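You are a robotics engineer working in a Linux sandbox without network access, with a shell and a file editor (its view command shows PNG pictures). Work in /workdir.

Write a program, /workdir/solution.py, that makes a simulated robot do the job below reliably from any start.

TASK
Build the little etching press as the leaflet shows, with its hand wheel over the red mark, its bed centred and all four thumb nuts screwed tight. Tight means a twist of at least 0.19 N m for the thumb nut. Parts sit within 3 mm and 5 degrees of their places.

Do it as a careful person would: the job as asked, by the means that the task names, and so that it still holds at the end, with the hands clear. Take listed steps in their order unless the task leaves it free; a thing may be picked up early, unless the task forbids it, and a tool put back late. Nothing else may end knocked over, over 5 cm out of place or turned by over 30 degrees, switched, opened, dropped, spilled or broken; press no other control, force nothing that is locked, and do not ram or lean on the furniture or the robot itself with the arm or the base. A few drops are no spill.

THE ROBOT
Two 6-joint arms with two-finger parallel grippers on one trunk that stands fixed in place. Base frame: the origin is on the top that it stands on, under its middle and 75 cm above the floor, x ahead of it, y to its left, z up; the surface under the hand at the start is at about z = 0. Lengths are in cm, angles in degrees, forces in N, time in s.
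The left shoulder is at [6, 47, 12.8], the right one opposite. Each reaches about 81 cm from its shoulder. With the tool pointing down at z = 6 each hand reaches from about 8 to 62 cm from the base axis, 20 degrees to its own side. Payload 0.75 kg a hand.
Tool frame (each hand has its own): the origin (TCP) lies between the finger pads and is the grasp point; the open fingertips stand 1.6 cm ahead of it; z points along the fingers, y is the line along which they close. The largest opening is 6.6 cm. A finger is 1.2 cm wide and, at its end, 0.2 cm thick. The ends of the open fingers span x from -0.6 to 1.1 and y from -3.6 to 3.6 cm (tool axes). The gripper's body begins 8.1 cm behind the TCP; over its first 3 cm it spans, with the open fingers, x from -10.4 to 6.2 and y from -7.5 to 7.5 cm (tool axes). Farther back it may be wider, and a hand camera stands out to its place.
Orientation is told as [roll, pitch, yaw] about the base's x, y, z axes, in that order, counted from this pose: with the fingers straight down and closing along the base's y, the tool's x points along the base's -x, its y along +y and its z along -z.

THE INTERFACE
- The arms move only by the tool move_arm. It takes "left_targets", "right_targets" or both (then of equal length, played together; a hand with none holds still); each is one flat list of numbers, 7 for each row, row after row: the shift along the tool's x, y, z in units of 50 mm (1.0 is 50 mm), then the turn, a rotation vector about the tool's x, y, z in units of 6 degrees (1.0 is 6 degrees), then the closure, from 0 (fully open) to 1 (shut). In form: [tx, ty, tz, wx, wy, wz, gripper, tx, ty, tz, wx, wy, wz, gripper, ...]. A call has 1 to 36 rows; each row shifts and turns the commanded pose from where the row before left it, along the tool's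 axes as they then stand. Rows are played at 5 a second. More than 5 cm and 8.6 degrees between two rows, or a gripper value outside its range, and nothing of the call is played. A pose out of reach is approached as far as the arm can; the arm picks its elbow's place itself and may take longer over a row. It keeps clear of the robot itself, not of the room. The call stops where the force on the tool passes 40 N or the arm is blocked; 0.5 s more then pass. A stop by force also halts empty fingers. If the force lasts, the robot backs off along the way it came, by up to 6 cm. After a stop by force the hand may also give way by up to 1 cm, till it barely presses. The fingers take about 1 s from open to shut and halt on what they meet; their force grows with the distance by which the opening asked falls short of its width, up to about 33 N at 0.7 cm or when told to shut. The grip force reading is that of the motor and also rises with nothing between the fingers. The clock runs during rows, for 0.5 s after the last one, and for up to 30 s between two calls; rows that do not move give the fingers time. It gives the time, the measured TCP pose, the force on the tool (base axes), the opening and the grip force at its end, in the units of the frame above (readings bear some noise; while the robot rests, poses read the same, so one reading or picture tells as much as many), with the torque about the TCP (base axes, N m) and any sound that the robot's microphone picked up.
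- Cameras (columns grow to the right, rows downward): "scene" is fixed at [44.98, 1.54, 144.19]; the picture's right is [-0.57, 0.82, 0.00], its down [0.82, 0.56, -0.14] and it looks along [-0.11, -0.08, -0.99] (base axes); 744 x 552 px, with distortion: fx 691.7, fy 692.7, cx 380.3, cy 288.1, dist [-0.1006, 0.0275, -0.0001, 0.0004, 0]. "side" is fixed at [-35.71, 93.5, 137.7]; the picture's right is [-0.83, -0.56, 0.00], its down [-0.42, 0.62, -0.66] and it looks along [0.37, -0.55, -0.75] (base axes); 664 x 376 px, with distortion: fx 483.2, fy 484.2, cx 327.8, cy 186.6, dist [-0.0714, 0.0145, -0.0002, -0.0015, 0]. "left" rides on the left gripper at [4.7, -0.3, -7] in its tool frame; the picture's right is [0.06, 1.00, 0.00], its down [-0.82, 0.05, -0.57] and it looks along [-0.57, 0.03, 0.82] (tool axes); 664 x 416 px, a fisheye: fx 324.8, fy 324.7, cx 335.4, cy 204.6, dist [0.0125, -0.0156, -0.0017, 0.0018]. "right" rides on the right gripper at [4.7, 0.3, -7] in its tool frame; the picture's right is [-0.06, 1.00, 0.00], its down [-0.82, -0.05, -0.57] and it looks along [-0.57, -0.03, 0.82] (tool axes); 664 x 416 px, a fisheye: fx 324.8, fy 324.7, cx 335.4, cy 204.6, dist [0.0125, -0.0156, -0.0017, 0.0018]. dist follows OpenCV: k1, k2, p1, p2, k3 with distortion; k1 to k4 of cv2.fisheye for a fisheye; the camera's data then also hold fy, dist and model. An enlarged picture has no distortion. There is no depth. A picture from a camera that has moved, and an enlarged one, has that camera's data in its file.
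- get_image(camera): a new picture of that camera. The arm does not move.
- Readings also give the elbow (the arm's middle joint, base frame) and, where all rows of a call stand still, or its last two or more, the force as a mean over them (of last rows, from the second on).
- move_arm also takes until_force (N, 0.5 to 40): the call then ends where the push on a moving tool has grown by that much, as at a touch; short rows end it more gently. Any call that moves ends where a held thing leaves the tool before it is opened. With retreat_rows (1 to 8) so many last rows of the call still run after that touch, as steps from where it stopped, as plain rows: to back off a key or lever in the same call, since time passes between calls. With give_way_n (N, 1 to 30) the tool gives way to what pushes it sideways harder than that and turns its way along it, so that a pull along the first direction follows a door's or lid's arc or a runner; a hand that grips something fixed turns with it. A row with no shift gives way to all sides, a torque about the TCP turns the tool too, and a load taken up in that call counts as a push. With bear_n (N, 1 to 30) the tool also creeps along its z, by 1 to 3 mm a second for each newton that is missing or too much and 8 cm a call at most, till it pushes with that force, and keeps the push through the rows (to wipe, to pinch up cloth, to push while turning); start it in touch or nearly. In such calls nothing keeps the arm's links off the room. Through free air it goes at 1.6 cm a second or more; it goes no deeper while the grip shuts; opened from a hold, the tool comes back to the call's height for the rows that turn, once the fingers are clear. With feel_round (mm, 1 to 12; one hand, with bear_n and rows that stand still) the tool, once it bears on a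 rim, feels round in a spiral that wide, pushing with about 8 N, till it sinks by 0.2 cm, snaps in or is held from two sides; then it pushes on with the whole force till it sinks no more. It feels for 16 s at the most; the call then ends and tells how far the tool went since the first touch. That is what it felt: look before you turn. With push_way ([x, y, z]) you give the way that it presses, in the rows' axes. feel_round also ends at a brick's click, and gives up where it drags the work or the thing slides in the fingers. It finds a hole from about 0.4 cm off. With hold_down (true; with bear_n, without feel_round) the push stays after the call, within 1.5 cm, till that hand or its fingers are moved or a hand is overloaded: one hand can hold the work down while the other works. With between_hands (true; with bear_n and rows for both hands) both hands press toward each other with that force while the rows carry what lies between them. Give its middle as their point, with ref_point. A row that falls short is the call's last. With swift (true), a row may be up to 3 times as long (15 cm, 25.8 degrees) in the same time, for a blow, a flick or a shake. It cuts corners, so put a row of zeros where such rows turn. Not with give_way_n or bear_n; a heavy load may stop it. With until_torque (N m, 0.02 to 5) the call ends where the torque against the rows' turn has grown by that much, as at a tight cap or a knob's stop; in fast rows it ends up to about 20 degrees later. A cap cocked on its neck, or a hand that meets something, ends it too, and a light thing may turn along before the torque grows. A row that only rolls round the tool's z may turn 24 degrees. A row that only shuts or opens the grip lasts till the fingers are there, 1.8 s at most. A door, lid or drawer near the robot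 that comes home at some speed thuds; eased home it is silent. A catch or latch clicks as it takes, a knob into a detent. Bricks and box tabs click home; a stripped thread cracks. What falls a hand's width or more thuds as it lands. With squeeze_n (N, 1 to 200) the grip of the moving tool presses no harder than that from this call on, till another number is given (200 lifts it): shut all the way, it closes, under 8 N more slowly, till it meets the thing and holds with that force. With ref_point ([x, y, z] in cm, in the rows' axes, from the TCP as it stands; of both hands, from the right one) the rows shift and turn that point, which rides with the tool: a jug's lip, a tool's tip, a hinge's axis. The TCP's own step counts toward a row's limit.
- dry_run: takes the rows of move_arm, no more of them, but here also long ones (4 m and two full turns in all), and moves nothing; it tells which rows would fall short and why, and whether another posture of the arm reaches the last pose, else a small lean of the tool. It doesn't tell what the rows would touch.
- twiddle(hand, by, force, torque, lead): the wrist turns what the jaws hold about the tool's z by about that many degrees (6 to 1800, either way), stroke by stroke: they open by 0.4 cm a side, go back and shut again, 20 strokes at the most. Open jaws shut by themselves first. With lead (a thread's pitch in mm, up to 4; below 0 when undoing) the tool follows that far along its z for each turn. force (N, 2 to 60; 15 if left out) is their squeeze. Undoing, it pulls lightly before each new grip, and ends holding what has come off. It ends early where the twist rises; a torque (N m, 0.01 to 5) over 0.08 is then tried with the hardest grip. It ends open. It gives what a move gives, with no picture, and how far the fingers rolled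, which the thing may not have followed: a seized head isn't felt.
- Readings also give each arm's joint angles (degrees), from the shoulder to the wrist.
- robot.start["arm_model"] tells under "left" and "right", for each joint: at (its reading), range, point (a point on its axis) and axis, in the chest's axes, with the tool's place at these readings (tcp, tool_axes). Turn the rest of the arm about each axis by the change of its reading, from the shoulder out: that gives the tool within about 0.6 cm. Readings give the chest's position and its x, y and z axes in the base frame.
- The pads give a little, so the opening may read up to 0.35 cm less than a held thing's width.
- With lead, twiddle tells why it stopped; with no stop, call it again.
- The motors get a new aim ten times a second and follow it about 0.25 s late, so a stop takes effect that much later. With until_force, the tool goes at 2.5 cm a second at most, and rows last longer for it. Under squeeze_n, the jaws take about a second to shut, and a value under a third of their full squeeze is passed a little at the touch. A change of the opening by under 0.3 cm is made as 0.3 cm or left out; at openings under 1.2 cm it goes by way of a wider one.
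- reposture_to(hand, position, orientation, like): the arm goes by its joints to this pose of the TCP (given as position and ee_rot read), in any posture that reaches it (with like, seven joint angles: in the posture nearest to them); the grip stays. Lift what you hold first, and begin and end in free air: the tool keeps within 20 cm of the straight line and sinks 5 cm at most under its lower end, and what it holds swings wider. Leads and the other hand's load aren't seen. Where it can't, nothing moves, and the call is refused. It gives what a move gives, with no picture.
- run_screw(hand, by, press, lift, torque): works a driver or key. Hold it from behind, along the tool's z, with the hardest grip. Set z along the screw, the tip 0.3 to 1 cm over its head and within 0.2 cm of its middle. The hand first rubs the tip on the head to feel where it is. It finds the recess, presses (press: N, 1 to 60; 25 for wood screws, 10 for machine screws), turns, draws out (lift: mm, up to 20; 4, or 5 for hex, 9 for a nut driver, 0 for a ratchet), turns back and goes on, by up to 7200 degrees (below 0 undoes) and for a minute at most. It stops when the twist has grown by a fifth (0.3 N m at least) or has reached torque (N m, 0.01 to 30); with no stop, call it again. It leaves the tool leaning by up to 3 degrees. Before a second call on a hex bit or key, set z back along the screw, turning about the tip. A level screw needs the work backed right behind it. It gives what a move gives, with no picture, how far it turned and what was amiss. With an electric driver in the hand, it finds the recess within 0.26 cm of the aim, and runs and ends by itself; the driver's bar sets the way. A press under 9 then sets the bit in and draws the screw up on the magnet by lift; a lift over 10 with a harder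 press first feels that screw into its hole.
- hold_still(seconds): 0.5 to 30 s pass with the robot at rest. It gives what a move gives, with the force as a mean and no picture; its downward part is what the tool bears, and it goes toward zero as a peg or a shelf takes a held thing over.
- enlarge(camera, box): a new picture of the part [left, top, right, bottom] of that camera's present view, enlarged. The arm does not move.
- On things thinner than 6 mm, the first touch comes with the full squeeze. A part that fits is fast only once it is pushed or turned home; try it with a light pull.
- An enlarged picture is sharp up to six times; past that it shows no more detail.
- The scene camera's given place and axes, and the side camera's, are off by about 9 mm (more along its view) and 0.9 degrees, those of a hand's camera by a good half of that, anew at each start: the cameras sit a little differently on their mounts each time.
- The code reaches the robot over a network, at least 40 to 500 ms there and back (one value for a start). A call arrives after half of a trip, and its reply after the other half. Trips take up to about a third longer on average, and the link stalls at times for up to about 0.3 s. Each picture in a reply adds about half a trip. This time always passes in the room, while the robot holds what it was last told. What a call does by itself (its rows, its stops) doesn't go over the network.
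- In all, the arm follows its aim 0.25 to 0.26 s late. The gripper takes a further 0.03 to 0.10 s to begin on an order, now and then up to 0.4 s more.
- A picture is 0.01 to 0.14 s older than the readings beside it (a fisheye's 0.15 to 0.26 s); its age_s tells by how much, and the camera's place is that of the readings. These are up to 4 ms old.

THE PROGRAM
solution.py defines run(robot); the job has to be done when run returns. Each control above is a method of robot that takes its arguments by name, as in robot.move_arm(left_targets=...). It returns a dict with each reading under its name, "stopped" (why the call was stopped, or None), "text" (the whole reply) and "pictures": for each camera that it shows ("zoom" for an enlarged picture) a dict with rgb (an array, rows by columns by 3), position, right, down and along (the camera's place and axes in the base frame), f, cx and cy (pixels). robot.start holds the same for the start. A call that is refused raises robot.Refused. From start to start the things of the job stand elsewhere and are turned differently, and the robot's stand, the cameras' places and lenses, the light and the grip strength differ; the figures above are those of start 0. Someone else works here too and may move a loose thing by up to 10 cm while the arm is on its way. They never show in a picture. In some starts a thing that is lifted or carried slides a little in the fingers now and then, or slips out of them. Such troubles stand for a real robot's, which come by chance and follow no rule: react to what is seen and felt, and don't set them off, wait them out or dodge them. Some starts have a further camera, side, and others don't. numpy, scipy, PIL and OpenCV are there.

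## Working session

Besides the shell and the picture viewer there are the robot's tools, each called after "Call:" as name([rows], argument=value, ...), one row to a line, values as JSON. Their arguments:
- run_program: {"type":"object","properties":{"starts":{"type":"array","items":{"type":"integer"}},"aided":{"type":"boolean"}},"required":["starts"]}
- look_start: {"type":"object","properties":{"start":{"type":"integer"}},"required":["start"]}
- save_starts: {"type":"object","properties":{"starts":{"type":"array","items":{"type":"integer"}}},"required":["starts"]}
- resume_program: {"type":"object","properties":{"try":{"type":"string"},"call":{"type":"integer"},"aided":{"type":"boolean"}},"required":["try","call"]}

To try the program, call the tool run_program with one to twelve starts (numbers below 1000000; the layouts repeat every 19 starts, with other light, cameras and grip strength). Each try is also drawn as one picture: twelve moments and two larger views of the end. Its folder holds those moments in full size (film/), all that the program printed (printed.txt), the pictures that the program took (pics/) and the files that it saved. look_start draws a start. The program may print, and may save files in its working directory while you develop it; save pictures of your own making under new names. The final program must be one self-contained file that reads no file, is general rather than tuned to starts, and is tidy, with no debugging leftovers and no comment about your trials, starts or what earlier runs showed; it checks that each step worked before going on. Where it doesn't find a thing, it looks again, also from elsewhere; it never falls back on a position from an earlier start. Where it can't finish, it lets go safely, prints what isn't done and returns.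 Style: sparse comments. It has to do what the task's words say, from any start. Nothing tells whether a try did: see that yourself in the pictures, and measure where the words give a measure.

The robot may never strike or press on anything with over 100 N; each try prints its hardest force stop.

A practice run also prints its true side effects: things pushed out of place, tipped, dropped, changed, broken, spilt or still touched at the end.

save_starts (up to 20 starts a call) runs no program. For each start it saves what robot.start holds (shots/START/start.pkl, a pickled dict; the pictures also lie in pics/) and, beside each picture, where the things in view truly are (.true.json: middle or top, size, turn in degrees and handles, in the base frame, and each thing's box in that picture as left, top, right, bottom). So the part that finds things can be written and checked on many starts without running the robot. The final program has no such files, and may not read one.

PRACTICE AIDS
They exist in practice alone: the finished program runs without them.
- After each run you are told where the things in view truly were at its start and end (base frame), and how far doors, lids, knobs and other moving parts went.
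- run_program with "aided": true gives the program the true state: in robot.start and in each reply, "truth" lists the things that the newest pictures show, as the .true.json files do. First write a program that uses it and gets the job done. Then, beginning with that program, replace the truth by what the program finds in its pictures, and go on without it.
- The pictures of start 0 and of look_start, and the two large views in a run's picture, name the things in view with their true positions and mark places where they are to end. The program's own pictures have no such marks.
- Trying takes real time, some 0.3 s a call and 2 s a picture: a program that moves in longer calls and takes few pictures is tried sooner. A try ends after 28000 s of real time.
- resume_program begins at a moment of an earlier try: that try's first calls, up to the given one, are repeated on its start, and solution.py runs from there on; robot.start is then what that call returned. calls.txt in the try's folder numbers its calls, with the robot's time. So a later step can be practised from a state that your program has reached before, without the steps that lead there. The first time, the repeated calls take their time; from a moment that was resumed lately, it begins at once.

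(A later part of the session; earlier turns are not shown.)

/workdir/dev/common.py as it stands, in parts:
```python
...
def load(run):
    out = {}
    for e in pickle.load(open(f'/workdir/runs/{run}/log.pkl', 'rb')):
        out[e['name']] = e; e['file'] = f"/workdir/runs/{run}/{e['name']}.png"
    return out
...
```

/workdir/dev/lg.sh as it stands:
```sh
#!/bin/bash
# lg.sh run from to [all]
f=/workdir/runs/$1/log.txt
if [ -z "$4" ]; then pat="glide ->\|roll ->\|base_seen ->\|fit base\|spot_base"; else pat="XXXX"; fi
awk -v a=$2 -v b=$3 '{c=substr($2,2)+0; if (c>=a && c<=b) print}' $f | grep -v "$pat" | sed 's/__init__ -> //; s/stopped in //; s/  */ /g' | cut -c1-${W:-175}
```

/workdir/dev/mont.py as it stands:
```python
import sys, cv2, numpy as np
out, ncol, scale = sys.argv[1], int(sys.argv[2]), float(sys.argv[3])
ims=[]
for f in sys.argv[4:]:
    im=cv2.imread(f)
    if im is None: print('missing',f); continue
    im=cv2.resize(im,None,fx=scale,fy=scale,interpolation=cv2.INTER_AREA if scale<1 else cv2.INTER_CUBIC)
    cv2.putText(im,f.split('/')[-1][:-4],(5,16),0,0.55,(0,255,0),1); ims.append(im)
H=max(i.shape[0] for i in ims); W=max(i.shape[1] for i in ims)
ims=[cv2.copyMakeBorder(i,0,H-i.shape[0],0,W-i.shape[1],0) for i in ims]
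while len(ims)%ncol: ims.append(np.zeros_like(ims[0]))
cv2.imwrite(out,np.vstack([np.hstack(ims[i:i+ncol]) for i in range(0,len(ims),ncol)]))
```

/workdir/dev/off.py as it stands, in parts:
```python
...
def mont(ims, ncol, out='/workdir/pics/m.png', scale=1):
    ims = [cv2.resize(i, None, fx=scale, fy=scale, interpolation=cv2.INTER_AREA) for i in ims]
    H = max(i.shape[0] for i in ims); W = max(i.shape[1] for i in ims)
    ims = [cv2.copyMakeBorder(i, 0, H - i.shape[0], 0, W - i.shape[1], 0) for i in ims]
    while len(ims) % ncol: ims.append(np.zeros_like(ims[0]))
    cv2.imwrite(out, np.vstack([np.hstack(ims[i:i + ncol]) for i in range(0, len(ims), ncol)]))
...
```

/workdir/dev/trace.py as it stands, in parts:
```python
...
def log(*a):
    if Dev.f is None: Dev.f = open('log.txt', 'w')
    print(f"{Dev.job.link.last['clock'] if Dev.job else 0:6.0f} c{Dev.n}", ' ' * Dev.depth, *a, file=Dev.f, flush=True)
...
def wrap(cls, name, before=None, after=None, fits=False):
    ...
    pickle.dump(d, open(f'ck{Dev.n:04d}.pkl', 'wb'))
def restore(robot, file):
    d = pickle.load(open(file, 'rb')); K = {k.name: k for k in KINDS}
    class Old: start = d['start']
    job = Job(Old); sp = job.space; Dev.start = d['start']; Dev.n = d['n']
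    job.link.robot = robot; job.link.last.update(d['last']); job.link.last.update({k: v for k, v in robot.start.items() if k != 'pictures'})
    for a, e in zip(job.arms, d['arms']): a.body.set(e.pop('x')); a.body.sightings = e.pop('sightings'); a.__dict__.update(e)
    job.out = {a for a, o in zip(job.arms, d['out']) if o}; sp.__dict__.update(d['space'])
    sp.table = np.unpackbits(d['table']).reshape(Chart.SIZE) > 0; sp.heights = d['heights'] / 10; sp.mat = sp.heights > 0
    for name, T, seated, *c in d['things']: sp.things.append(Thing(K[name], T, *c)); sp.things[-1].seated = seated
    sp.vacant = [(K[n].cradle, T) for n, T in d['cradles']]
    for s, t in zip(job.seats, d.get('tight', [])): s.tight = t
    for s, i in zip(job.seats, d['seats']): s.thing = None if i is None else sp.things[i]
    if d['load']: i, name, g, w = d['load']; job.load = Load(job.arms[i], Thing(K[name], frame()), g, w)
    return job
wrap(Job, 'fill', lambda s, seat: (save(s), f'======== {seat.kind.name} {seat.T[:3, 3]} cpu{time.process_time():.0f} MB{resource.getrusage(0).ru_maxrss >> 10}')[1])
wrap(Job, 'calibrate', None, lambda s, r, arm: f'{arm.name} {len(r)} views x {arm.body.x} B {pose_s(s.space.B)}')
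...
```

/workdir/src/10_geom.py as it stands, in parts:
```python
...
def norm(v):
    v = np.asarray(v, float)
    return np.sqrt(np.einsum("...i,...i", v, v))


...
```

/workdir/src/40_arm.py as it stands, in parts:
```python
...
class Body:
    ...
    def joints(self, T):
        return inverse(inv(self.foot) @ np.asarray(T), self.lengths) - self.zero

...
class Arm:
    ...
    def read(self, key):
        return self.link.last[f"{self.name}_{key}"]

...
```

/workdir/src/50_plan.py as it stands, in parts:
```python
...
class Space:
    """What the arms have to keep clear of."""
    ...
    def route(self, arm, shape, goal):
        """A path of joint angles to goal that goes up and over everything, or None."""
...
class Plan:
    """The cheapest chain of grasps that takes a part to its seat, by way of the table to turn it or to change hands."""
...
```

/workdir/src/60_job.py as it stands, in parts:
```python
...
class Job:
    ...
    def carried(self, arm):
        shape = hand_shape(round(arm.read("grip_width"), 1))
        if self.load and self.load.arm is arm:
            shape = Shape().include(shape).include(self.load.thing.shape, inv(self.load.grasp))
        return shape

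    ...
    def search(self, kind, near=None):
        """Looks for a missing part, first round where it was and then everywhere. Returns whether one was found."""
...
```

```bash
cd /workdir && grep -c "no free way" runs/017*/log.txt; for s in 2 4 13; do echo == $s; grep -B3 "go RAISED" runs/017_start$s/log.txt | grep -v "glide ->\|spot_base" | cut -c1-170 | head -14; done
```

```text
runs/017_start0/log.txt:2
runs/017_start1/log.txt:5
runs/017_start13/log.txt:5
runs/017_start17/log.txt:3
runs/017_start2/log.txt:60
runs/017_start4/log.txt:7
runs/017_start6/log.txt:3
runs/017_start9/log.txt:2
== 2
    47 c26  calibrate -> right 7 views x [-0.   -0.15  0.37 -1.56  1.3  -1.6  -0.   -0.   -0.01  0.08  0.08  0.2   0.3   0.04 -0.12  0.44  0.17  0.01  0.    0.  ] B [32.5
    85 c50    go RAISED Stopped('no free way')
--
   134 c74  calibrate -> left 7 views x [-0.94  0.26 -0.08  2.05  2.48 -2.71  1.   -0.38 -0.01 -0.04 -0.02 -0.14 -0.46  0.61 -0.2   0.11 -0.06  0.    0.    0.  ] B [32.59
   143 c80    go RAISED Stopped('no free way')
--
  1006 c530   pick -> ok w1.74
  1006 c530   __init__ -> plan 7.1 left (32.6,3.2,7.9) l45 e76 r0.10 o2.7
  1006 c530    go RAISED Stopped('no free way')
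  1006 c530   back_off BACK left
  1010 c532   __init__ -> plan 7.7 left (14.0,6.0,1.5) l45 e116 r0.00 o2.7 | left (14.0,6.0,1.5) l0 e89 r0.00 o2.7 | left (32.6,3.2,7.9) l0 e48 r0.10 o2.7
  1010 c532    go RAISED Stopped('no free way')
  1010 c532   back_off BACK left
  1012 c534   __init__ -> plan 7.7 left (14.0,6.0,1.5) l45 e116 r0.00 o2.7 | left (14.0,6.0,1.5) l0 e89 r0.00 o2.7 | left (32.6,3.2,7.9) l0 e48 r0.10 o2.7
== 4
    41 c26  calibrate -> right 7 views x [ 0.    0.12  0.23  3.31  1.95  0.09 -0.   -0.   -0.04  0.38 -0.23 -0.29  0.28 -0.58 -0.05 -0.07 -0.02  0.01  0.01  0.03] B [31.3
    70 c50    go RAISED Stopped('no free way')
--
   110 c74  calibrate -> left 7 views x [ 0.53  0.07 -0.21  0.31  2.91  6.11 -1.2   0.51 -0.07 -0.18  0.22  0.44  0.    1.1   0.57 -0.19  0.06  0.    0.    0.  ] B [31.33
   110 c74    go RAISED Stopped('no free way')
--
   516 c337   check_seat -> SEATED [0. 0. 0.]
   516 c337  fill ======== sleeve [ 3.  -5.   3.7] cpu54 MB277
   516 c337   __init__ -> plan 2.7 right (25.4,-53.8,0.5) l9 e129 r0.05 o3.2 | right (34.4,-10.6,5.7) l9 e56 r0.10 o2.5
   516 c337    go RAISED Stopped('no free way')
   516 c337   back_off BACK right
   520 c339   __init__ -> plan 5.2 right (17.5,-48.0,0.6) l17 e133 r0.10 o3.2 | right (34.4,-10.6,5.7) l18 e77 r0.10 o2.5
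   520 c339    go RAISED Stopped('no free way')
   520 c339   back_off BACK right
== 13
    42 c26  calibrate -> right 7 views x [ 0.    0.39  0.1  -0.05 -0.99 -2.88  0.    0.    0.01  0.15 -0.36  0.61 -0.11 -1.17 -0.    0.34  0.03 -0.02 -0.01  0.  ] B [28.0
    77 c50    go RAISED Stopped('no free way')
--
    79 c52  survey -> 15
    92 c59    go RAISED Stopped('no free way')
--
   119 c74  calibrate -> left 7 views x [-0.26  0.4   0.24  0.71  0.27 -2.1   0.53 -0.01  0.01 -0.02 -0.43  0.37  0.26  0.18  0.15  0.21 -0.    0.    0.    0.  ] B [28.08
   119 c74    go RAISED Stopped('no free way')
--
  1143 c723    search SEARCH bridge bar [17.71  9.78  0.  ]
  1156 c730     survey -> 2
  1156 c730     find bridge bar next 0.16
  1192 c755       go RAISED Stopped('no free way')
--
```

```bash
cd /workdir && cat > /tmp/a.py <<'E'
exec(open('/workdir/dev/off.py').read())
ims=[]
for run,n in (('017_start1','0202'),('017_start17','0259'),('017_start6','0200')):
    fs=sorted(glob.glob(f'/workdir/runs/{run}/pics/*zoom*.png'))
calls=open('/workdir/runs/017_start1/calls.txt').read().split('\n')
print(calls[198:204])
print(sorted(os.listdir('/workdir/runs/017_start1/pics'))[100:140])
E
python3 /tmp/a.py; grep "fit lower" runs/017_start1/log.txt | cut -c1-150
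```

```text
['199 394.9 s move_arm', '200 396.2 s hold_still', '201 396.5 s get_image', '202 397.1 s enlarge', '203 398.9 s move_arm', '204 403.8 s move_arm']
['208_zoom.json', '208_zoom.png', '213_left.json', '213_left.png', '214_zoom.json', '214_zoom.png', '225_left.json', '225_left.png', '226_zoom.json', '226_zoom.png', '237_right.json', '237_right.png', '238_zoom.json', '238_zoom.png', '242_right.json', '242_right.png', '245_right.json', '245_right.png', '250_right.json', '250_right.png', '251_zoom.json', '251_zoom.png', '255_right.json', '255_right.png', '258_right.json', '258_right.png', '263_right.json', '263_right.png', '266_right.json', '266_right.png', '269_right.json', '269_right.png', '272_right.json', '272_right.png', '275_right.json', '275_right.png', '279_right.json', '279_right.png', '282_right.json', '282_right.png']
   358 c180     fit lower roller+ 0.62 n297 d[ 0.02 -0.01 -0.01  0.35 -1.48 -0.01] all 0.62 0.61
   376 c191     fit lower roller 0.74 n161 d[ 0.04 -0.04 -0.05 -0.21 -0.13  0.03] all 0.74
   410 c209     fit lower roller 0.44 n233 d[ 0.09 -0.3  -0.48 -0.09 -0.05  0.18] all 0.44 0.43 0.43 0.43 0.27 0.22 0.29 0.28
   481 c249     fit lower roller 0.46 n231 d[ 0.15 -0.26 -0.16 -0.59 -0.34  0.1 ] all 0.46 0.44 0.46 0.44 0.25 0.24 0.24
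   509 c261     fit lower roller+ 0.35 n305 d[ 0.11 -0.2  -0.8  -0.35 -0.31  0.42] all 0.35 0.28
   538 c274     fit lower roller 0.43 n231 d[-0.87 -0.62  0.03  0.8   0.48 -1.7 ] all 0.43 0.39 0.42 0.39 0.23 0.17
   548 c281     fit lower roller 0.57 n227 d[ 0.16  0.24 -0.09 -0.13 -0.08  0.09] all 0.57 0.53 0.57 0.53 0.21 0.30 0.28
   563 c291     fit lower roller 0.74 n162 d[-0.01 -0.06  0.05 -0.11  0.01  0.43] all 0.74
   578 c301     fit lower roller 0.65 n167 d[-0.1   0.09 -0.84  1.13 -0.    0.29] all 0.54 0.65 0.55 0.54 0.39 0.35
   649 c342     fit lower roller 0.66 n174 d[-0.    0.3  -0.06  0.97  0.01 -0.19] all 0.66 0.65
```

```bash
cd /workdir && cat > /tmp/a.py <<'E'
exec(open('/workdir/dev/off.py').read())
ims=[]
for f in ('017_start1/pics/203_zoom','017_start1/pics/192_zoom','017_start1/pics/302_zoom','017_start17/pics/260_zoom'):
    g=glob.glob(f'/workdir/runs/{f}.png'); print(g)
    if g: ims.append(cv2.imread(g[0]))
mont(ims,2,scale=0.9)
E
python3 /tmp/a.py
```

```text
[]
[]
[]
[]Traceback (most recent call last):
  File "/tmp/a.py", line 6, in <module>
    mont(ims,2,scale=0.9)
    ~~~~^^^^^^^^^^^^^^^^^
  File "<string>", line 23, in mont
ValueError: max() iterable argument is empty
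```

View /workdir/pics/m.png

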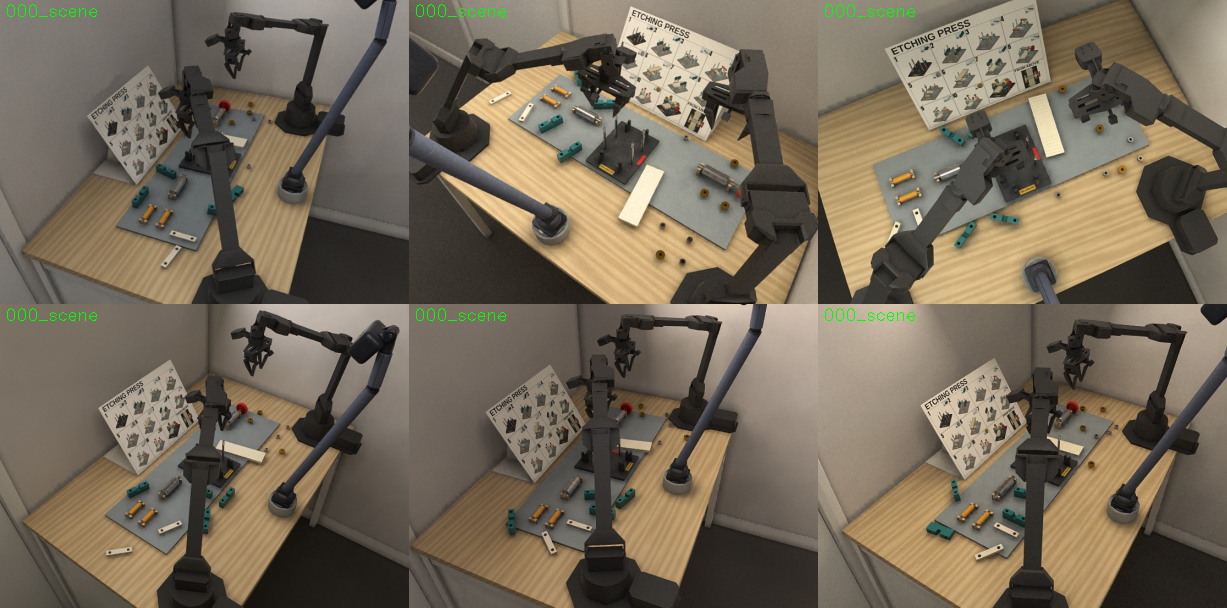

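```bash
cd /workdir && cat > /tmp/a.py <<'E'
exec(open('/workdir/dev/off.py').read())
ims=[]
for f in ('017_start1/pics/202_zoom','017_start1/pics/191_zoom','017_start1/pics/301_zoom','017_start17/pics/259_zoom'):
    g=glob.glob(f'/workdir/runs/{f}.png'); print(g)
    if g: ims.append(cv2.imread(g[0]))
mont(ims,2,scale=0.8)
E
python3 /tmp/a.py && echo ok
```

```text
[]
[]
[]
[]Traceback (most recent call last):
  File "/tmp/a.py", line 6, in <module>
    mont(ims,2,scale=0.8)
    ~~~~^^^^^^^^^^^^^^^^^
  File "<string>", line 23, in mont
ValueError: max() iterable argument is empty
```

```bash
cd /workdir && ls runs/017_start1/pics | grep png | sed -n '40,56p' | tr '\n' ' '; grep -n "enlarge" runs/017_start1/calls.txt | sed -n '6,14p' | tr '\n' ' '
```

```text
157_right.png 158_zoom.png 170_right.png 171_zoom.png 180_right.png 181_zoom.png 186_left.png 187_zoom.png 198_left.png 199_zoom.png 207_left.png 208_zoom.png 213_left.png 214_zoom.png 225_left.png 226_zoom.png 237_right.png 150:150 301.8 s enlarge 156:156 315.4 s enlarge 166:166 336.2 s enlarge 175:175 350.6 s enlarge 180:180 358.8 s enlarge 191:191 376.3 s enlarge 202:202 397.1 s enlarge 214:214 423.2 s enlarge 254:254 491.6 s enlarge 
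```

```bash
cd /workdir && cat >> dev/off.py <<'E'
def picmap(run):
    calls = [int(l.split()[0]) for l in open(f'/workdir/runs/{run}/calls.txt') if l.split()[-1] in ('enlarge', 'get_image')]
    files = sorted((f for f in glob.glob(f'/workdir/runs/{run}/pics/*.png') if '/000_' not in f), key=lambda f: int(os.path.basename(f).split('_')[0]))
    return dict(zip(calls[::-1], files[::-1]))
E
cat > /tmp/a.py <<'E'
exec(open('/workdir/dev/off.py').read())
ims=[cv2.imread(picmap(r)[c]) for r,c in (('017_start1',202),('017_start1',191),('017_start1',301),('017_start17',259))]
mont(ims,2,scale=0.8)
E
python3 /tmp/a.py && echo ok
```

```text
ok
```

View /workdir/pics/m.png

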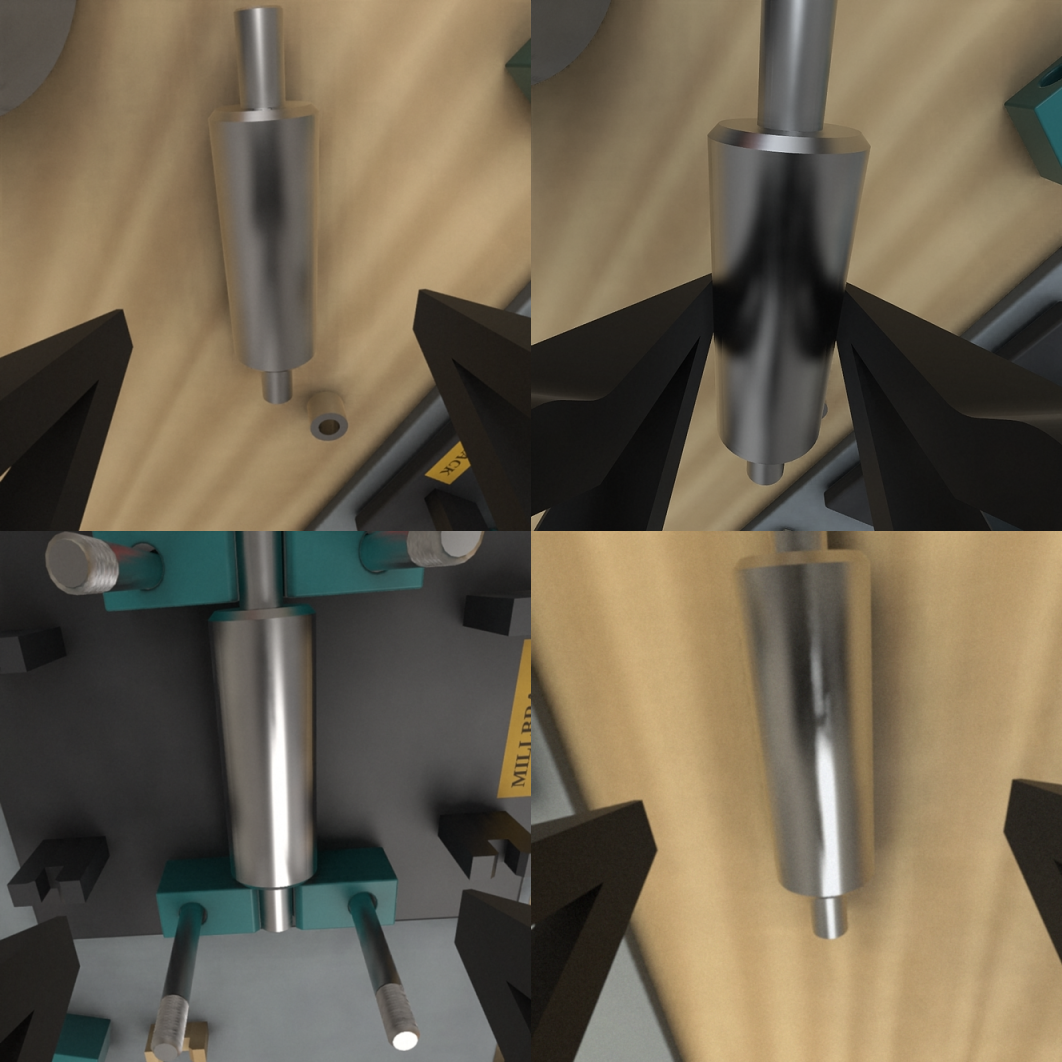

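```bash
cd /workdir && cat > dev/slip.py <<'E'
import sys, re, glob
import numpy as np
n = 0
for f in [f for p in sys.argv[1:] for f in sorted(glob.glob(f'/workdir/runs/{p}/log.txt'))]:
    L = [l for l in open(f).read().split('\n') if 'glide ->' not in l and '__init__' not in l]; run = f.split('/')[-2]; held = False
    for i, l in enumerate(L):
        if 'pick -> ok' in l: held = True; n += 1
        if 'put_down' in l or 'insert -> in' in l: held = False
        if 'SEARCH' in l and held: print(run, 'DROP', l[:90]); held = False
        if 'MISSED' in l or 'SOUND' in l: print(run, l[:110])
        if 'inspect ->' in l:
            m = re.search(r'fit (.*?) (\d\.\d\d) n\d+ d\[(.*?)\] all (.*)', L[i - 1])
            if m:
                d = np.array(m.group(3).split(), float)
                if np.linalg.norm(d[:3]) > 0.4 or np.linalg.norm(d[3:]) > 6 and 'nut' not in m.group(1) or len(m.group(4)) > 6: print(run, l.split()[1], m.group(1), m.group(2), d, m.group(4))
print(n, 'picks')
E
python3 dev/slip.py '017*' '011*' '012*' '013*' '015*' '016*'
```

```text
017_start1 c115 bearing block 0.68 [-0.01  0.01 -0.45  0.03  2.45  0.17] 0.68
017_start17 c596 thin roller 0.62 [-0.02  0.19 -0.37 -1.24 -0.02  0.07] 0.62
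011_start0    244 c130   pick -> MISSED w4.6
011_start0 c215 lower roller 0.71 [-0.03 -0.09  0.57 -3.34  0.05  0.04] 0.71
011_start0 c238 lower roller 0.74 [-0.03 -0.09  0.6  -3.83  0.05  0.3 ] 0.74
011_start0 c259 lower roller 0.74 [-0.03 -0.07  0.7  -1.93  0.02  0.09] 0.74
011_start0 c282 lower roller 0.72 [-0.03 -0.08  0.6  -3.98  0.1  -0.  ] 0.72
011_start0 c306 lower roller 0.73 [-0.04 -0.06  0.58 -3.95 -0.01 -0.05] 0.73
011_start0 c331 lower roller 0.73 [-0.03 -0.21  0.6  -3.81  0.04 -0.14] 0.73
011_start0 c360 lower roller 0.76 [ 0.03  0.05  0.56  1.84 -0.    0.02] 0.76
011_start0 c382 lower roller 0.75 [0.04 0.11 0.51 2.76 0.01 0.3 ] 0.75
011_start17    758 c445   pick -> MISSED w3.19
011_start3    363 c225    SOUND thud
011_start3 DROP    366 c229   search SEARCH sleeve [  7.87 -23.91   0.  ]
011_start3    387 c244   pick -> MISSED w3.2
015_start3   1395 c913    SOUND thud
015_start3 DROP   1398 c917   search SEARCH thumb nut [18.33 -0.18  0.  ]
015_start3 c1141 thumb nut 0.58 [-3.000e-02  1.000e-02  1.900e-01 -1.810e+00  1.457e+01 -1.130e+00] 0.40 0.58 0.53 0.47 0.31 0.55 0.19 0.50
015_start3 c1179 thumb nut 0.58 [-0.06  0.02  0.2   4.54 14.46  0.18] 0.38 0.58 0.57 0.55 0.31 0.55 0.18 0.47
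015_start3 c1281 thumb nut 0.73 [-0.06  0.02 -0.09 -0.02 -5.45  3.  ] 0.36 0.73 0.55 0.73 0.28 0.73 0.26 0.55
163 picks
```

```bash
cd /workdir && python3 dev/mont.py pics/m.png 1 1.2 runs/017_start17/chart0099.jpg runs/017_start17/chart0795.jpg
```

```text
(no output)
```

View /workdir/pics/m.png

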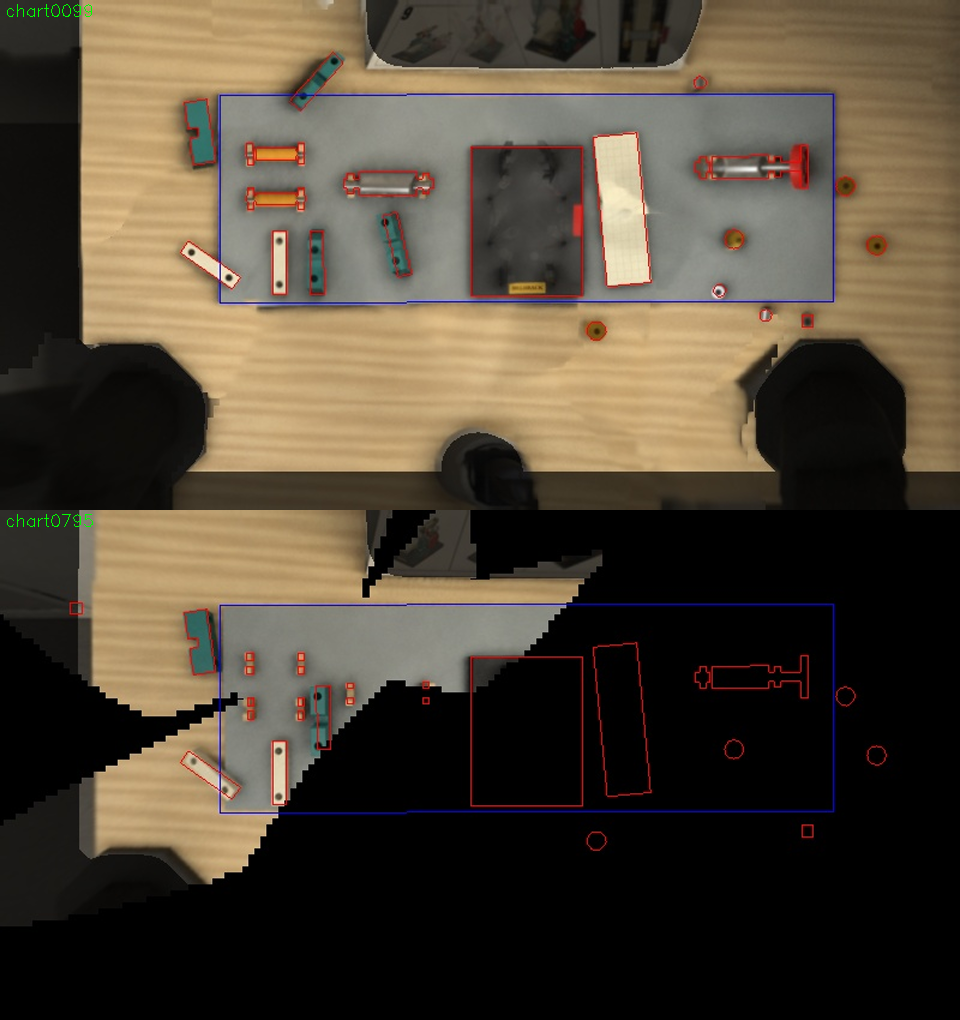

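```bash
cd /workdir && dev/lg.sh 011_start3 208 246 all | grep -v "fit \|survey" | cut -c1-150; dev/lg.sh 015_start3 900 918 all | grep -v "fit \|survey" | cut -c1-150
```

```text
 336 c208 glide -> z5.88 miss [ 0.01 0.07 -0.18 0.14 -0.11 0.24] F[ 0.9 -0.9 3.1]
 336 c208 insert -> in
 339 c210 glide -> z15.36 miss [-0.08 -0. 0.05 0.15 0.24 -0.13] F[-4.9 5.3 -1.9]
 341 c213 base_seen -> [-0. 0.02 0.01 0.07 0.02 0.12]
 341 c213 check_seat -> SEATED [ 0.01 -0.13 -0.02]
 341 c213 fill ======== sleeve [-3. -5. 3.7] cpu37 MB356
 341 c213 plan 3.7 right (6.8,-31.6,0.7) l18 e129 r0.11 o3.2 | right (29.2,-5.8,5.7) l18 e54 r0.35 o2.5
 352 c218 refind -> [ 6.75 -31.57 0.69] yaw-0 tilt0.0
 352 c218 plan 3.3 right (6.8,-31.6,0.7) l18 e129 r0.11 o3.2 | right (29.2,-5.8,5.7) l18 e54 r0.35 o2.5
 352 c218 pick right (6.8,-31.6,0.7) l18 e129 r0.11 o3.2
 356 c220 glide -> z3.41 miss [ 0.02 -0.1 -0.34 0.15 0.22 0.47] F[0.1 0.8 1.4]
 357 c221 glide -> z3.41 miss [-0.04 0.05 0.11 -0.07 -0.31 -0.19] F[-0.4 0.5 1.5]
 358 c222 glide -> z1.69 miss [-0.06 0.02 -0.05 -0.15 0.12 0.16] F[0.5 1. 2.1]
 361 c224 glide -> z7.08 miss [ 0.03 -0.08 -0.09 0.31 -0.23 -0.51] F[-0.5 0.1 -0.9]
 361 c224 pick -> ok w1.48
 361 c224 plan 2.0 right (29.2,-5.8,5.7) l18 e76 r0.35 o2.5
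 363 c225 STOP move_arm clock: 362.9 | left_position: [34.01, 40.99, 24.9] | left_ee_rot: [-2.1, -0.4, 1.6] | left_wrist_force: [1.0, 0.1, 0.7] | left
 363 c225 SOUND thud
 363 c225 go RAISED Stopped('row 5 (right hand): the held thing left the tool; the commanded pose is now the measured one')
 363 c225 back_off BACK right
 365 c227 back_off BACK right
 366 c229 search SEARCH sleeve [ 7.87 -23.91 0. ]
 372 c234 find sleeve next 0.39 | 0.67 [ 6.54 -28.58 0.7 ] yaw0 tilt0.0
 372 c234 plan 2.3 right (6.5,-28.6,0.7) l9 e129 r0.05 o3.2 | right (29.2,-5.8,5.7) l9 e66 r0.35 o2.5
 378 c238 refind -> [ 6.53 -28.56 0.7 ] yaw-0 tilt0.0
 378 c238 plan 1.9 right (6.5,-28.6,0.7) l9 e129 r0.05 o3.2 | right (29.2,-5.8,5.7) l9 e66 r0.35 o2.5
 378 c238 pick right (6.5,-28.6,0.7) l9 e129 r0.05 o3.2
 381 c240 glide -> z3.48 miss [ 0.02 0.01 -0.06 0.04 -0.06 -0.14] F[0.4 0. 1.2]
 382 c241 glide -> z1.73 miss [-0.04 -0.03 0.14 0.24 0.12 -0.07] F[0.3 1.1 7.4]
 387 c244 glide -> z7.18 miss [-0.04 -0.07 0.06 0.11 -0.14 -0.24] F[-0.1 0.1 -2.1]
 387 c244 pick -> MISSED w3.2
 387 c244 plan 2.4 right (6.5,-28.6,0.7) l9 e129 r0.05 o3.2 | right (29.2,-5.8,5.7) l9 e66 r0.35 o2.5
 1384 c905 refind -> [14.18 0.09 0.85] yaw-0 tilt0.0
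 1384 c905 plan 1.0 left (14.2,0.1,0.9) l0 e68 r0.00 o4.0 | left (29.1,4.2,12.2) l0 e52 r0.10 o3.3
 1384 c905 pick left (14.2,0.1,0.9) l0 e68 r0.00 o4.0
 1387 c907 glide -> z3.80 miss [-0.18 0.04 -0.12 0.1 0.07 -0.17] F[ 0.7 -0.2 1.3]
 1388 c908 glide -> z3.80 miss [-0.12 -0.12 0.16 0. -0.04 -0.25] F[ 0.1 -1.4 1. ]
 1389 c909 glide -> z2.05 miss [ 0.14 0.08 -0.18 0.22 -0.06 -0.08] F[ 0.3 -1.6 1. ]
 1390 c910 glide -> z2.05 miss [ 0.12 0.03 -0.06 -0. 0.02 0.42] F[ 0.2 -1.3 0.3]
 1393 c912 glide -> z7.55 miss [-0.22 0.46 0.45 -0.13 0.13 0.23] F[-0.7 0.6 -2.3]
 1393 c912 pick -> ok w2.23
 1393 c912 plan 1.0 left (29.1,4.2,12.2) l0 e52 r0.10 o3.3
 1395 c913 STOP move_arm row 7 (left hand): the held thing left the tool; the commanded pose is now the measured one []
 1395 c913 SOUND thud
 1395 c913 go RAISED Stopped('row 7 (left hand): the held thing left the tool; the commanded pose is now the measured one')
 1395 c913 back_off BACK left
 1397 c915 back_off BACK left
 1398 c917 search SEARCH thumb nut [18.33 -0.18 0. ]
```

```bash
cd /workdir && cat >> dev/off.py <<'E'
def job_at(run, n):
    class R: pass
    g = {}
    src = open('/workdir/dev/trace.py').read(); src = src[src.index('def restore'):src.index("wrap(Job, 'fill'")]
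    class Dev: pass
    env = dict(globals(), Dev=Dev); exec(src, env)
    R.start = {}
    return env['restore'](R, f'/workdir/runs/{run}/ck{n:04d}.pkl')
E
cat > /tmp/a.py <<'E'
exec(open('/workdir/dev/off.py').read())
job=job_at('017_start4',337); sp=job.space
seat=[s for s in job.seats if not s.thing][0]
m=Plan(sp,seat,[t for t in sp.things if t.kind is seat.kind and not t.seated],None,[]).moves[0]
arm=m.arm; goal=arm.body.joints(m.hover)[0]; print(arm.q,goal,sp.room(arm,[arm.q,goal]),sp.outer)
R0=Space.room;C0=Space.clearance
def room(s,a,Q):
    r=R0(s,a,Q)
    if len(r)>3: print('room',r.min().round(2),r.argmin(),len(r),np.array(Q)[r.argmin()])
    return r
def cl(s,sh,P,*a,**k):
    r=C0(s,sh,P,*a,**k); print('  clear',r.min().round(2),r.argmin(),len(r),P[r.argmin()][:3,3]); return r
Space.room=room;Space.clearance=cl
print(sp.route(arm,job.carried(arm),goal) is None)
E
python3 /tmp/a.py
```

```text
[  64.38  -45.98   44.3    -2.44   88.94 -115.98] [ -7.53 -95.7  128.83 -13.16  58.84 -62.51] [9.   5.39] 59.5
  clear 1.5 0 2 [27.97 -0.51 15.85]
room 5.0 52 66 [ -7.53 -90.12 104.47 -13.16  77.62 -62.51]
  clear 0.47 52 66 [ 32.92 -53.98  16.18]
room 5.0 52 66 [ -7.53 -90.12 104.47 -13.16  77.62 -62.51]
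  clear 0.47 52 66 [ 32.92 -53.98  16.18]
room 5.0 52 68 [ -6.06 -90.1  100.53 -12.94  81.44 -63.6 ]
  clear 0.38 53 68 [ 32.9  -54.03  18.19]
room 5.0 51 68 [ -6.06 -90.1  100.53 -12.94  81.44 -63.6 ]
  clear 0.38 52 68 [ 32.9  -54.03  18.19]
room 4.42 7 73 [  64.38  -43.81   30.26   -2.44  100.8  -115.98]
  clear 0.27 56 73 [ 32.88 -54.07  21.19]
room 4.42 7 73 [  64.38  -43.81   30.26   -2.44  100.8  -115.98]
  clear 0.27 56 73 [ 32.88 -54.07  21.19]
room 1.95 10 79 [  64.38  -44.14   22.84   -2.44  108.55 -115.98]
  clear 0.15 59 79 [ 32.85 -54.07  25.19]
room 1.95 9 79 [  64.38  -44.14   22.84   -2.44  108.55 -115.98]
  clear 0.15 58 79 [ 32.85 -54.07  25.19]
True
```

```bash
cd /workdir && dev/lg.sh 017_start13 566 600 all | grep -v "fit base\|survey" | cut -c1-170; ls runs/017_start13 | grep "^v05[6-9]\|^v060"
```

```text
 872 c566 base_seen -> [-0.01 -0. 0. -0.14 0.07 0.02]
 872 c566 fit bridge bar 0.80 n187 d[-0.05 0.02 0.01 -0.05 0.13 -0.12] all 0.80
 872 c566 check_seat -> SEATED [0. 0. 0.]
 872 c566 fill ======== bridge bar [0. 5. 7.9] cpu72 MB292
 872 c566 plan 2.0 left (22.6,31.5,1.3) l0 e125 r0.00 o3.4 | left (28.1,3.5,9.9) l0 e57 r0.60 o2.7
 879 c571 fit bridge bar 0.84 n270 d[ 0.1 -0.09 -0.03 -3.27 -0. 0.08] all 0.84 0.83 0.84 0.83 0.46 0.46 0.44 0.44 0.48 0.35 0.37 0.29 0.33 0.27
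 879 c571 refind -> [22.58 31.45 1.25] yaw0 tilt0.4
 879 c571 plan 1.6 left (22.6,31.5,1.3) l0 e125 r0.00 o3.4 | left (28.1,3.5,9.9) l0 e57 r0.60 o2.7
 879 c571 pick left (22.6,31.5,1.3) l0 e125 r0.00 o3.4
 883 c573 glide -> z3.88 miss [ 0.13 -0.08 0.02 -0.33 0.08 0.21] F[-0.1 -0.4 0.8]
 885 c574 glide -> z2.47 miss [ 0.02 0.03 -0.01 0.08 -0.26 -0.16] F[ 0.5 -1. 1.7]
 888 c576 glide -> z7.97 miss [-0.01 -0.05 -0.06 -0.19 -0.08 -0.39] F[-0.5 0.4 -2. ]
 888 c576 pick -> ok w1.7
 888 c576 plan 1.8 left (28.1,3.5,9.9) l0 e53 r0.60 o2.7
 892 c580 fit bridge bar 0.78 n214 d[ 0.02 -0.01 -0.03 0.14 0.28 0.29] all 0.78
 892 c580 inspect -> True held [-1.21 0.01 1.17] w1.7
 892 c580 base_seen -> [ 0. 0.01 -0. 0.02 -0. -0.01]
 892 c580 plan 1.4 left (28.1,3.5,9.9) l0 e54 r0.90 o2.7
 892 c580 insert left (28.1,3.5,9.9) l0 e54 r0.90 o2.7
 894 c581 glide -> z14.40 miss [-0.14 -0. -0.07 0.06 0.16 -0.25] F[ 0.7 -0.8 0.9]
 894 c582 glide -> z14.40 miss [-0.02 0.04 0.06 -0.15 0.06 0.15] F[0.1 0.1 0.2]
 896 c583 glide -> z13.05 miss [ 0.09 -0.04 0.02 -0.46 -0.13 0.47] F[ 1.1 -1.3 1.6]
 897 c584 glide -> z11.97 miss [ 0.1 0.05 -0.05 0.35 -0.15 -0.3 ] F[ 1. -0.4 4. ]
 897 c584 insert -> in
 900 c586 glide -> z15.45 miss [ 0.01 -0.12 -0.16 0.1 0. -0.08] F[-0.2 0.1 -1.3]
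 902 c590 base_seen -> [ 0.01 -0.02 0.02 -0.1 0.07 0.09]
 902 c590 fit bridge bar 0.83 n193 d[-0.09 -0.06 0.37 -0.12 -0.19 0.46] all 0.40 0.82 0.83 0.81 0.80 0.81 0.38 0.42
 902 c590 check_seat -> NOT SEATED [-0.09 -0.06 0.97]
 902 c590 plan 1.6 left (28.0,3.4,10.9) l0 e50 r0.00 o3.4 | left (28.1,3.5,9.9) l0 e53 r0.60 o2.7
 907 c595 search SEARCH bridge bar [27.99 3.44 0. ]
v0566_base_seen.jpg
v0566_base_seen.pkl
v0566_check_seat.jpg
v0566_check_seat.pkl
v0571_refind.jpg
v0571_refind.pkl
v0580_base_seen.jpg
v0580_base_seen.pkl
v0580_inspect.jpg
v0580_inspect.pkl
v0590_base_seen.jpg
v0590_base_seen.pkl
v0590_check_seat.jpg
v0590_check_seat.pkl
v0602_refind.jpg
v0602_refind.pkl
```

```bash
cd /workdir && cat > /tmp/a.py <<'E'
exec(open('/workdir/dev/off.py').read())
pm=picmap('017_start13')
ims=[cv2.imread(pm[c]) for c in (580,590)]
mont(ims,2,scale=0.9)
E
python3 /tmp/a.py && echo ok
```

```text
ok
```

View /workdir/pics/m.png

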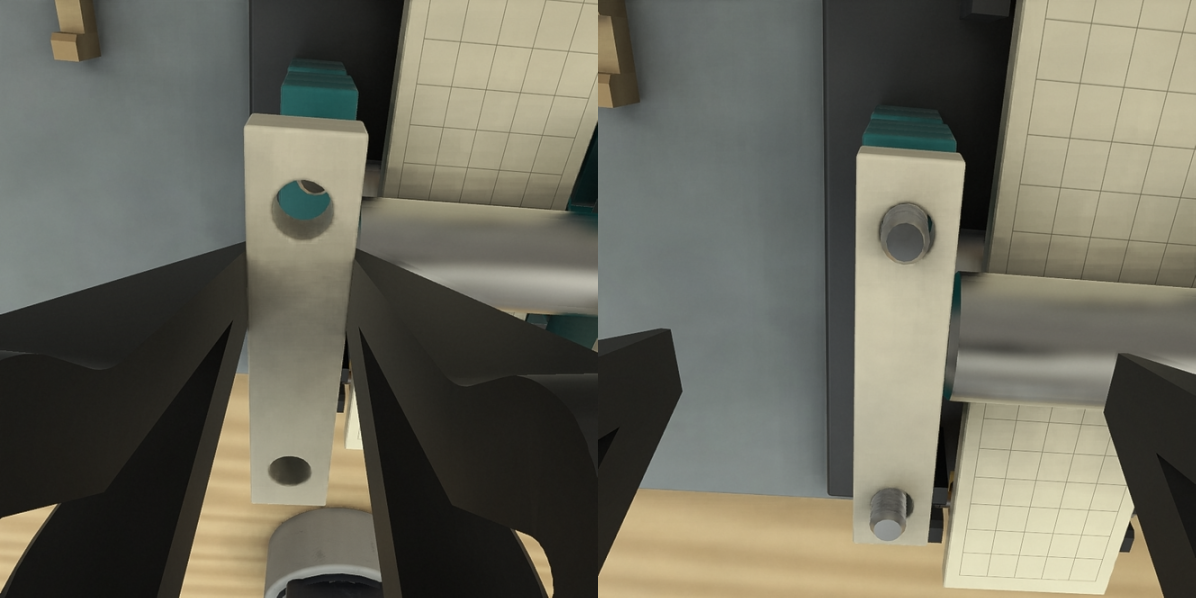

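```bash
cd /workdir && ls runs/017_start13/film; ls runs/017_start13/pics | grep true | tail -3; python3 - <<'E'
import json,glob
fs=sorted(glob.glob('/workdir/runs/017_start13/pics/*.true.json'))
print(len(fs))
for f in fs[-60:]:
    d=json.load(open(f)); d = d if isinstance(d, list) else d.get('things', d)
    s=[(t['name'],t['centre'],t.get('tilt')) for t in d if 'bar' in t['name'] or 'top' in t['name'] or 'base' in t['name']]
    if len(s)>2: print(f[-20:],s); break
E
```

```text
00_0s.png
01_37s.png
02_91s.png
03_134s.png
04_223s.png
05_309s.png
06_476s.png
07_658s.png
08_820s.png
09_961s.png
10_1190s.png
11_1386s.png
0
```

```bash
cd /workdir && W=200 dev/lg.sh 017_start4 425 2000 | grep -v "pick ->\|insert ->\|put_down" | tail -16; ls runs/017_start4/chart*; python3 dev/mont.py pics/m.png 1 1.2 $(ls runs/017_start4/chart* | tail -1)
```

```text
runs/017_start4/chart0100.jpg
runs/017_start4/chart0410.jpg
```

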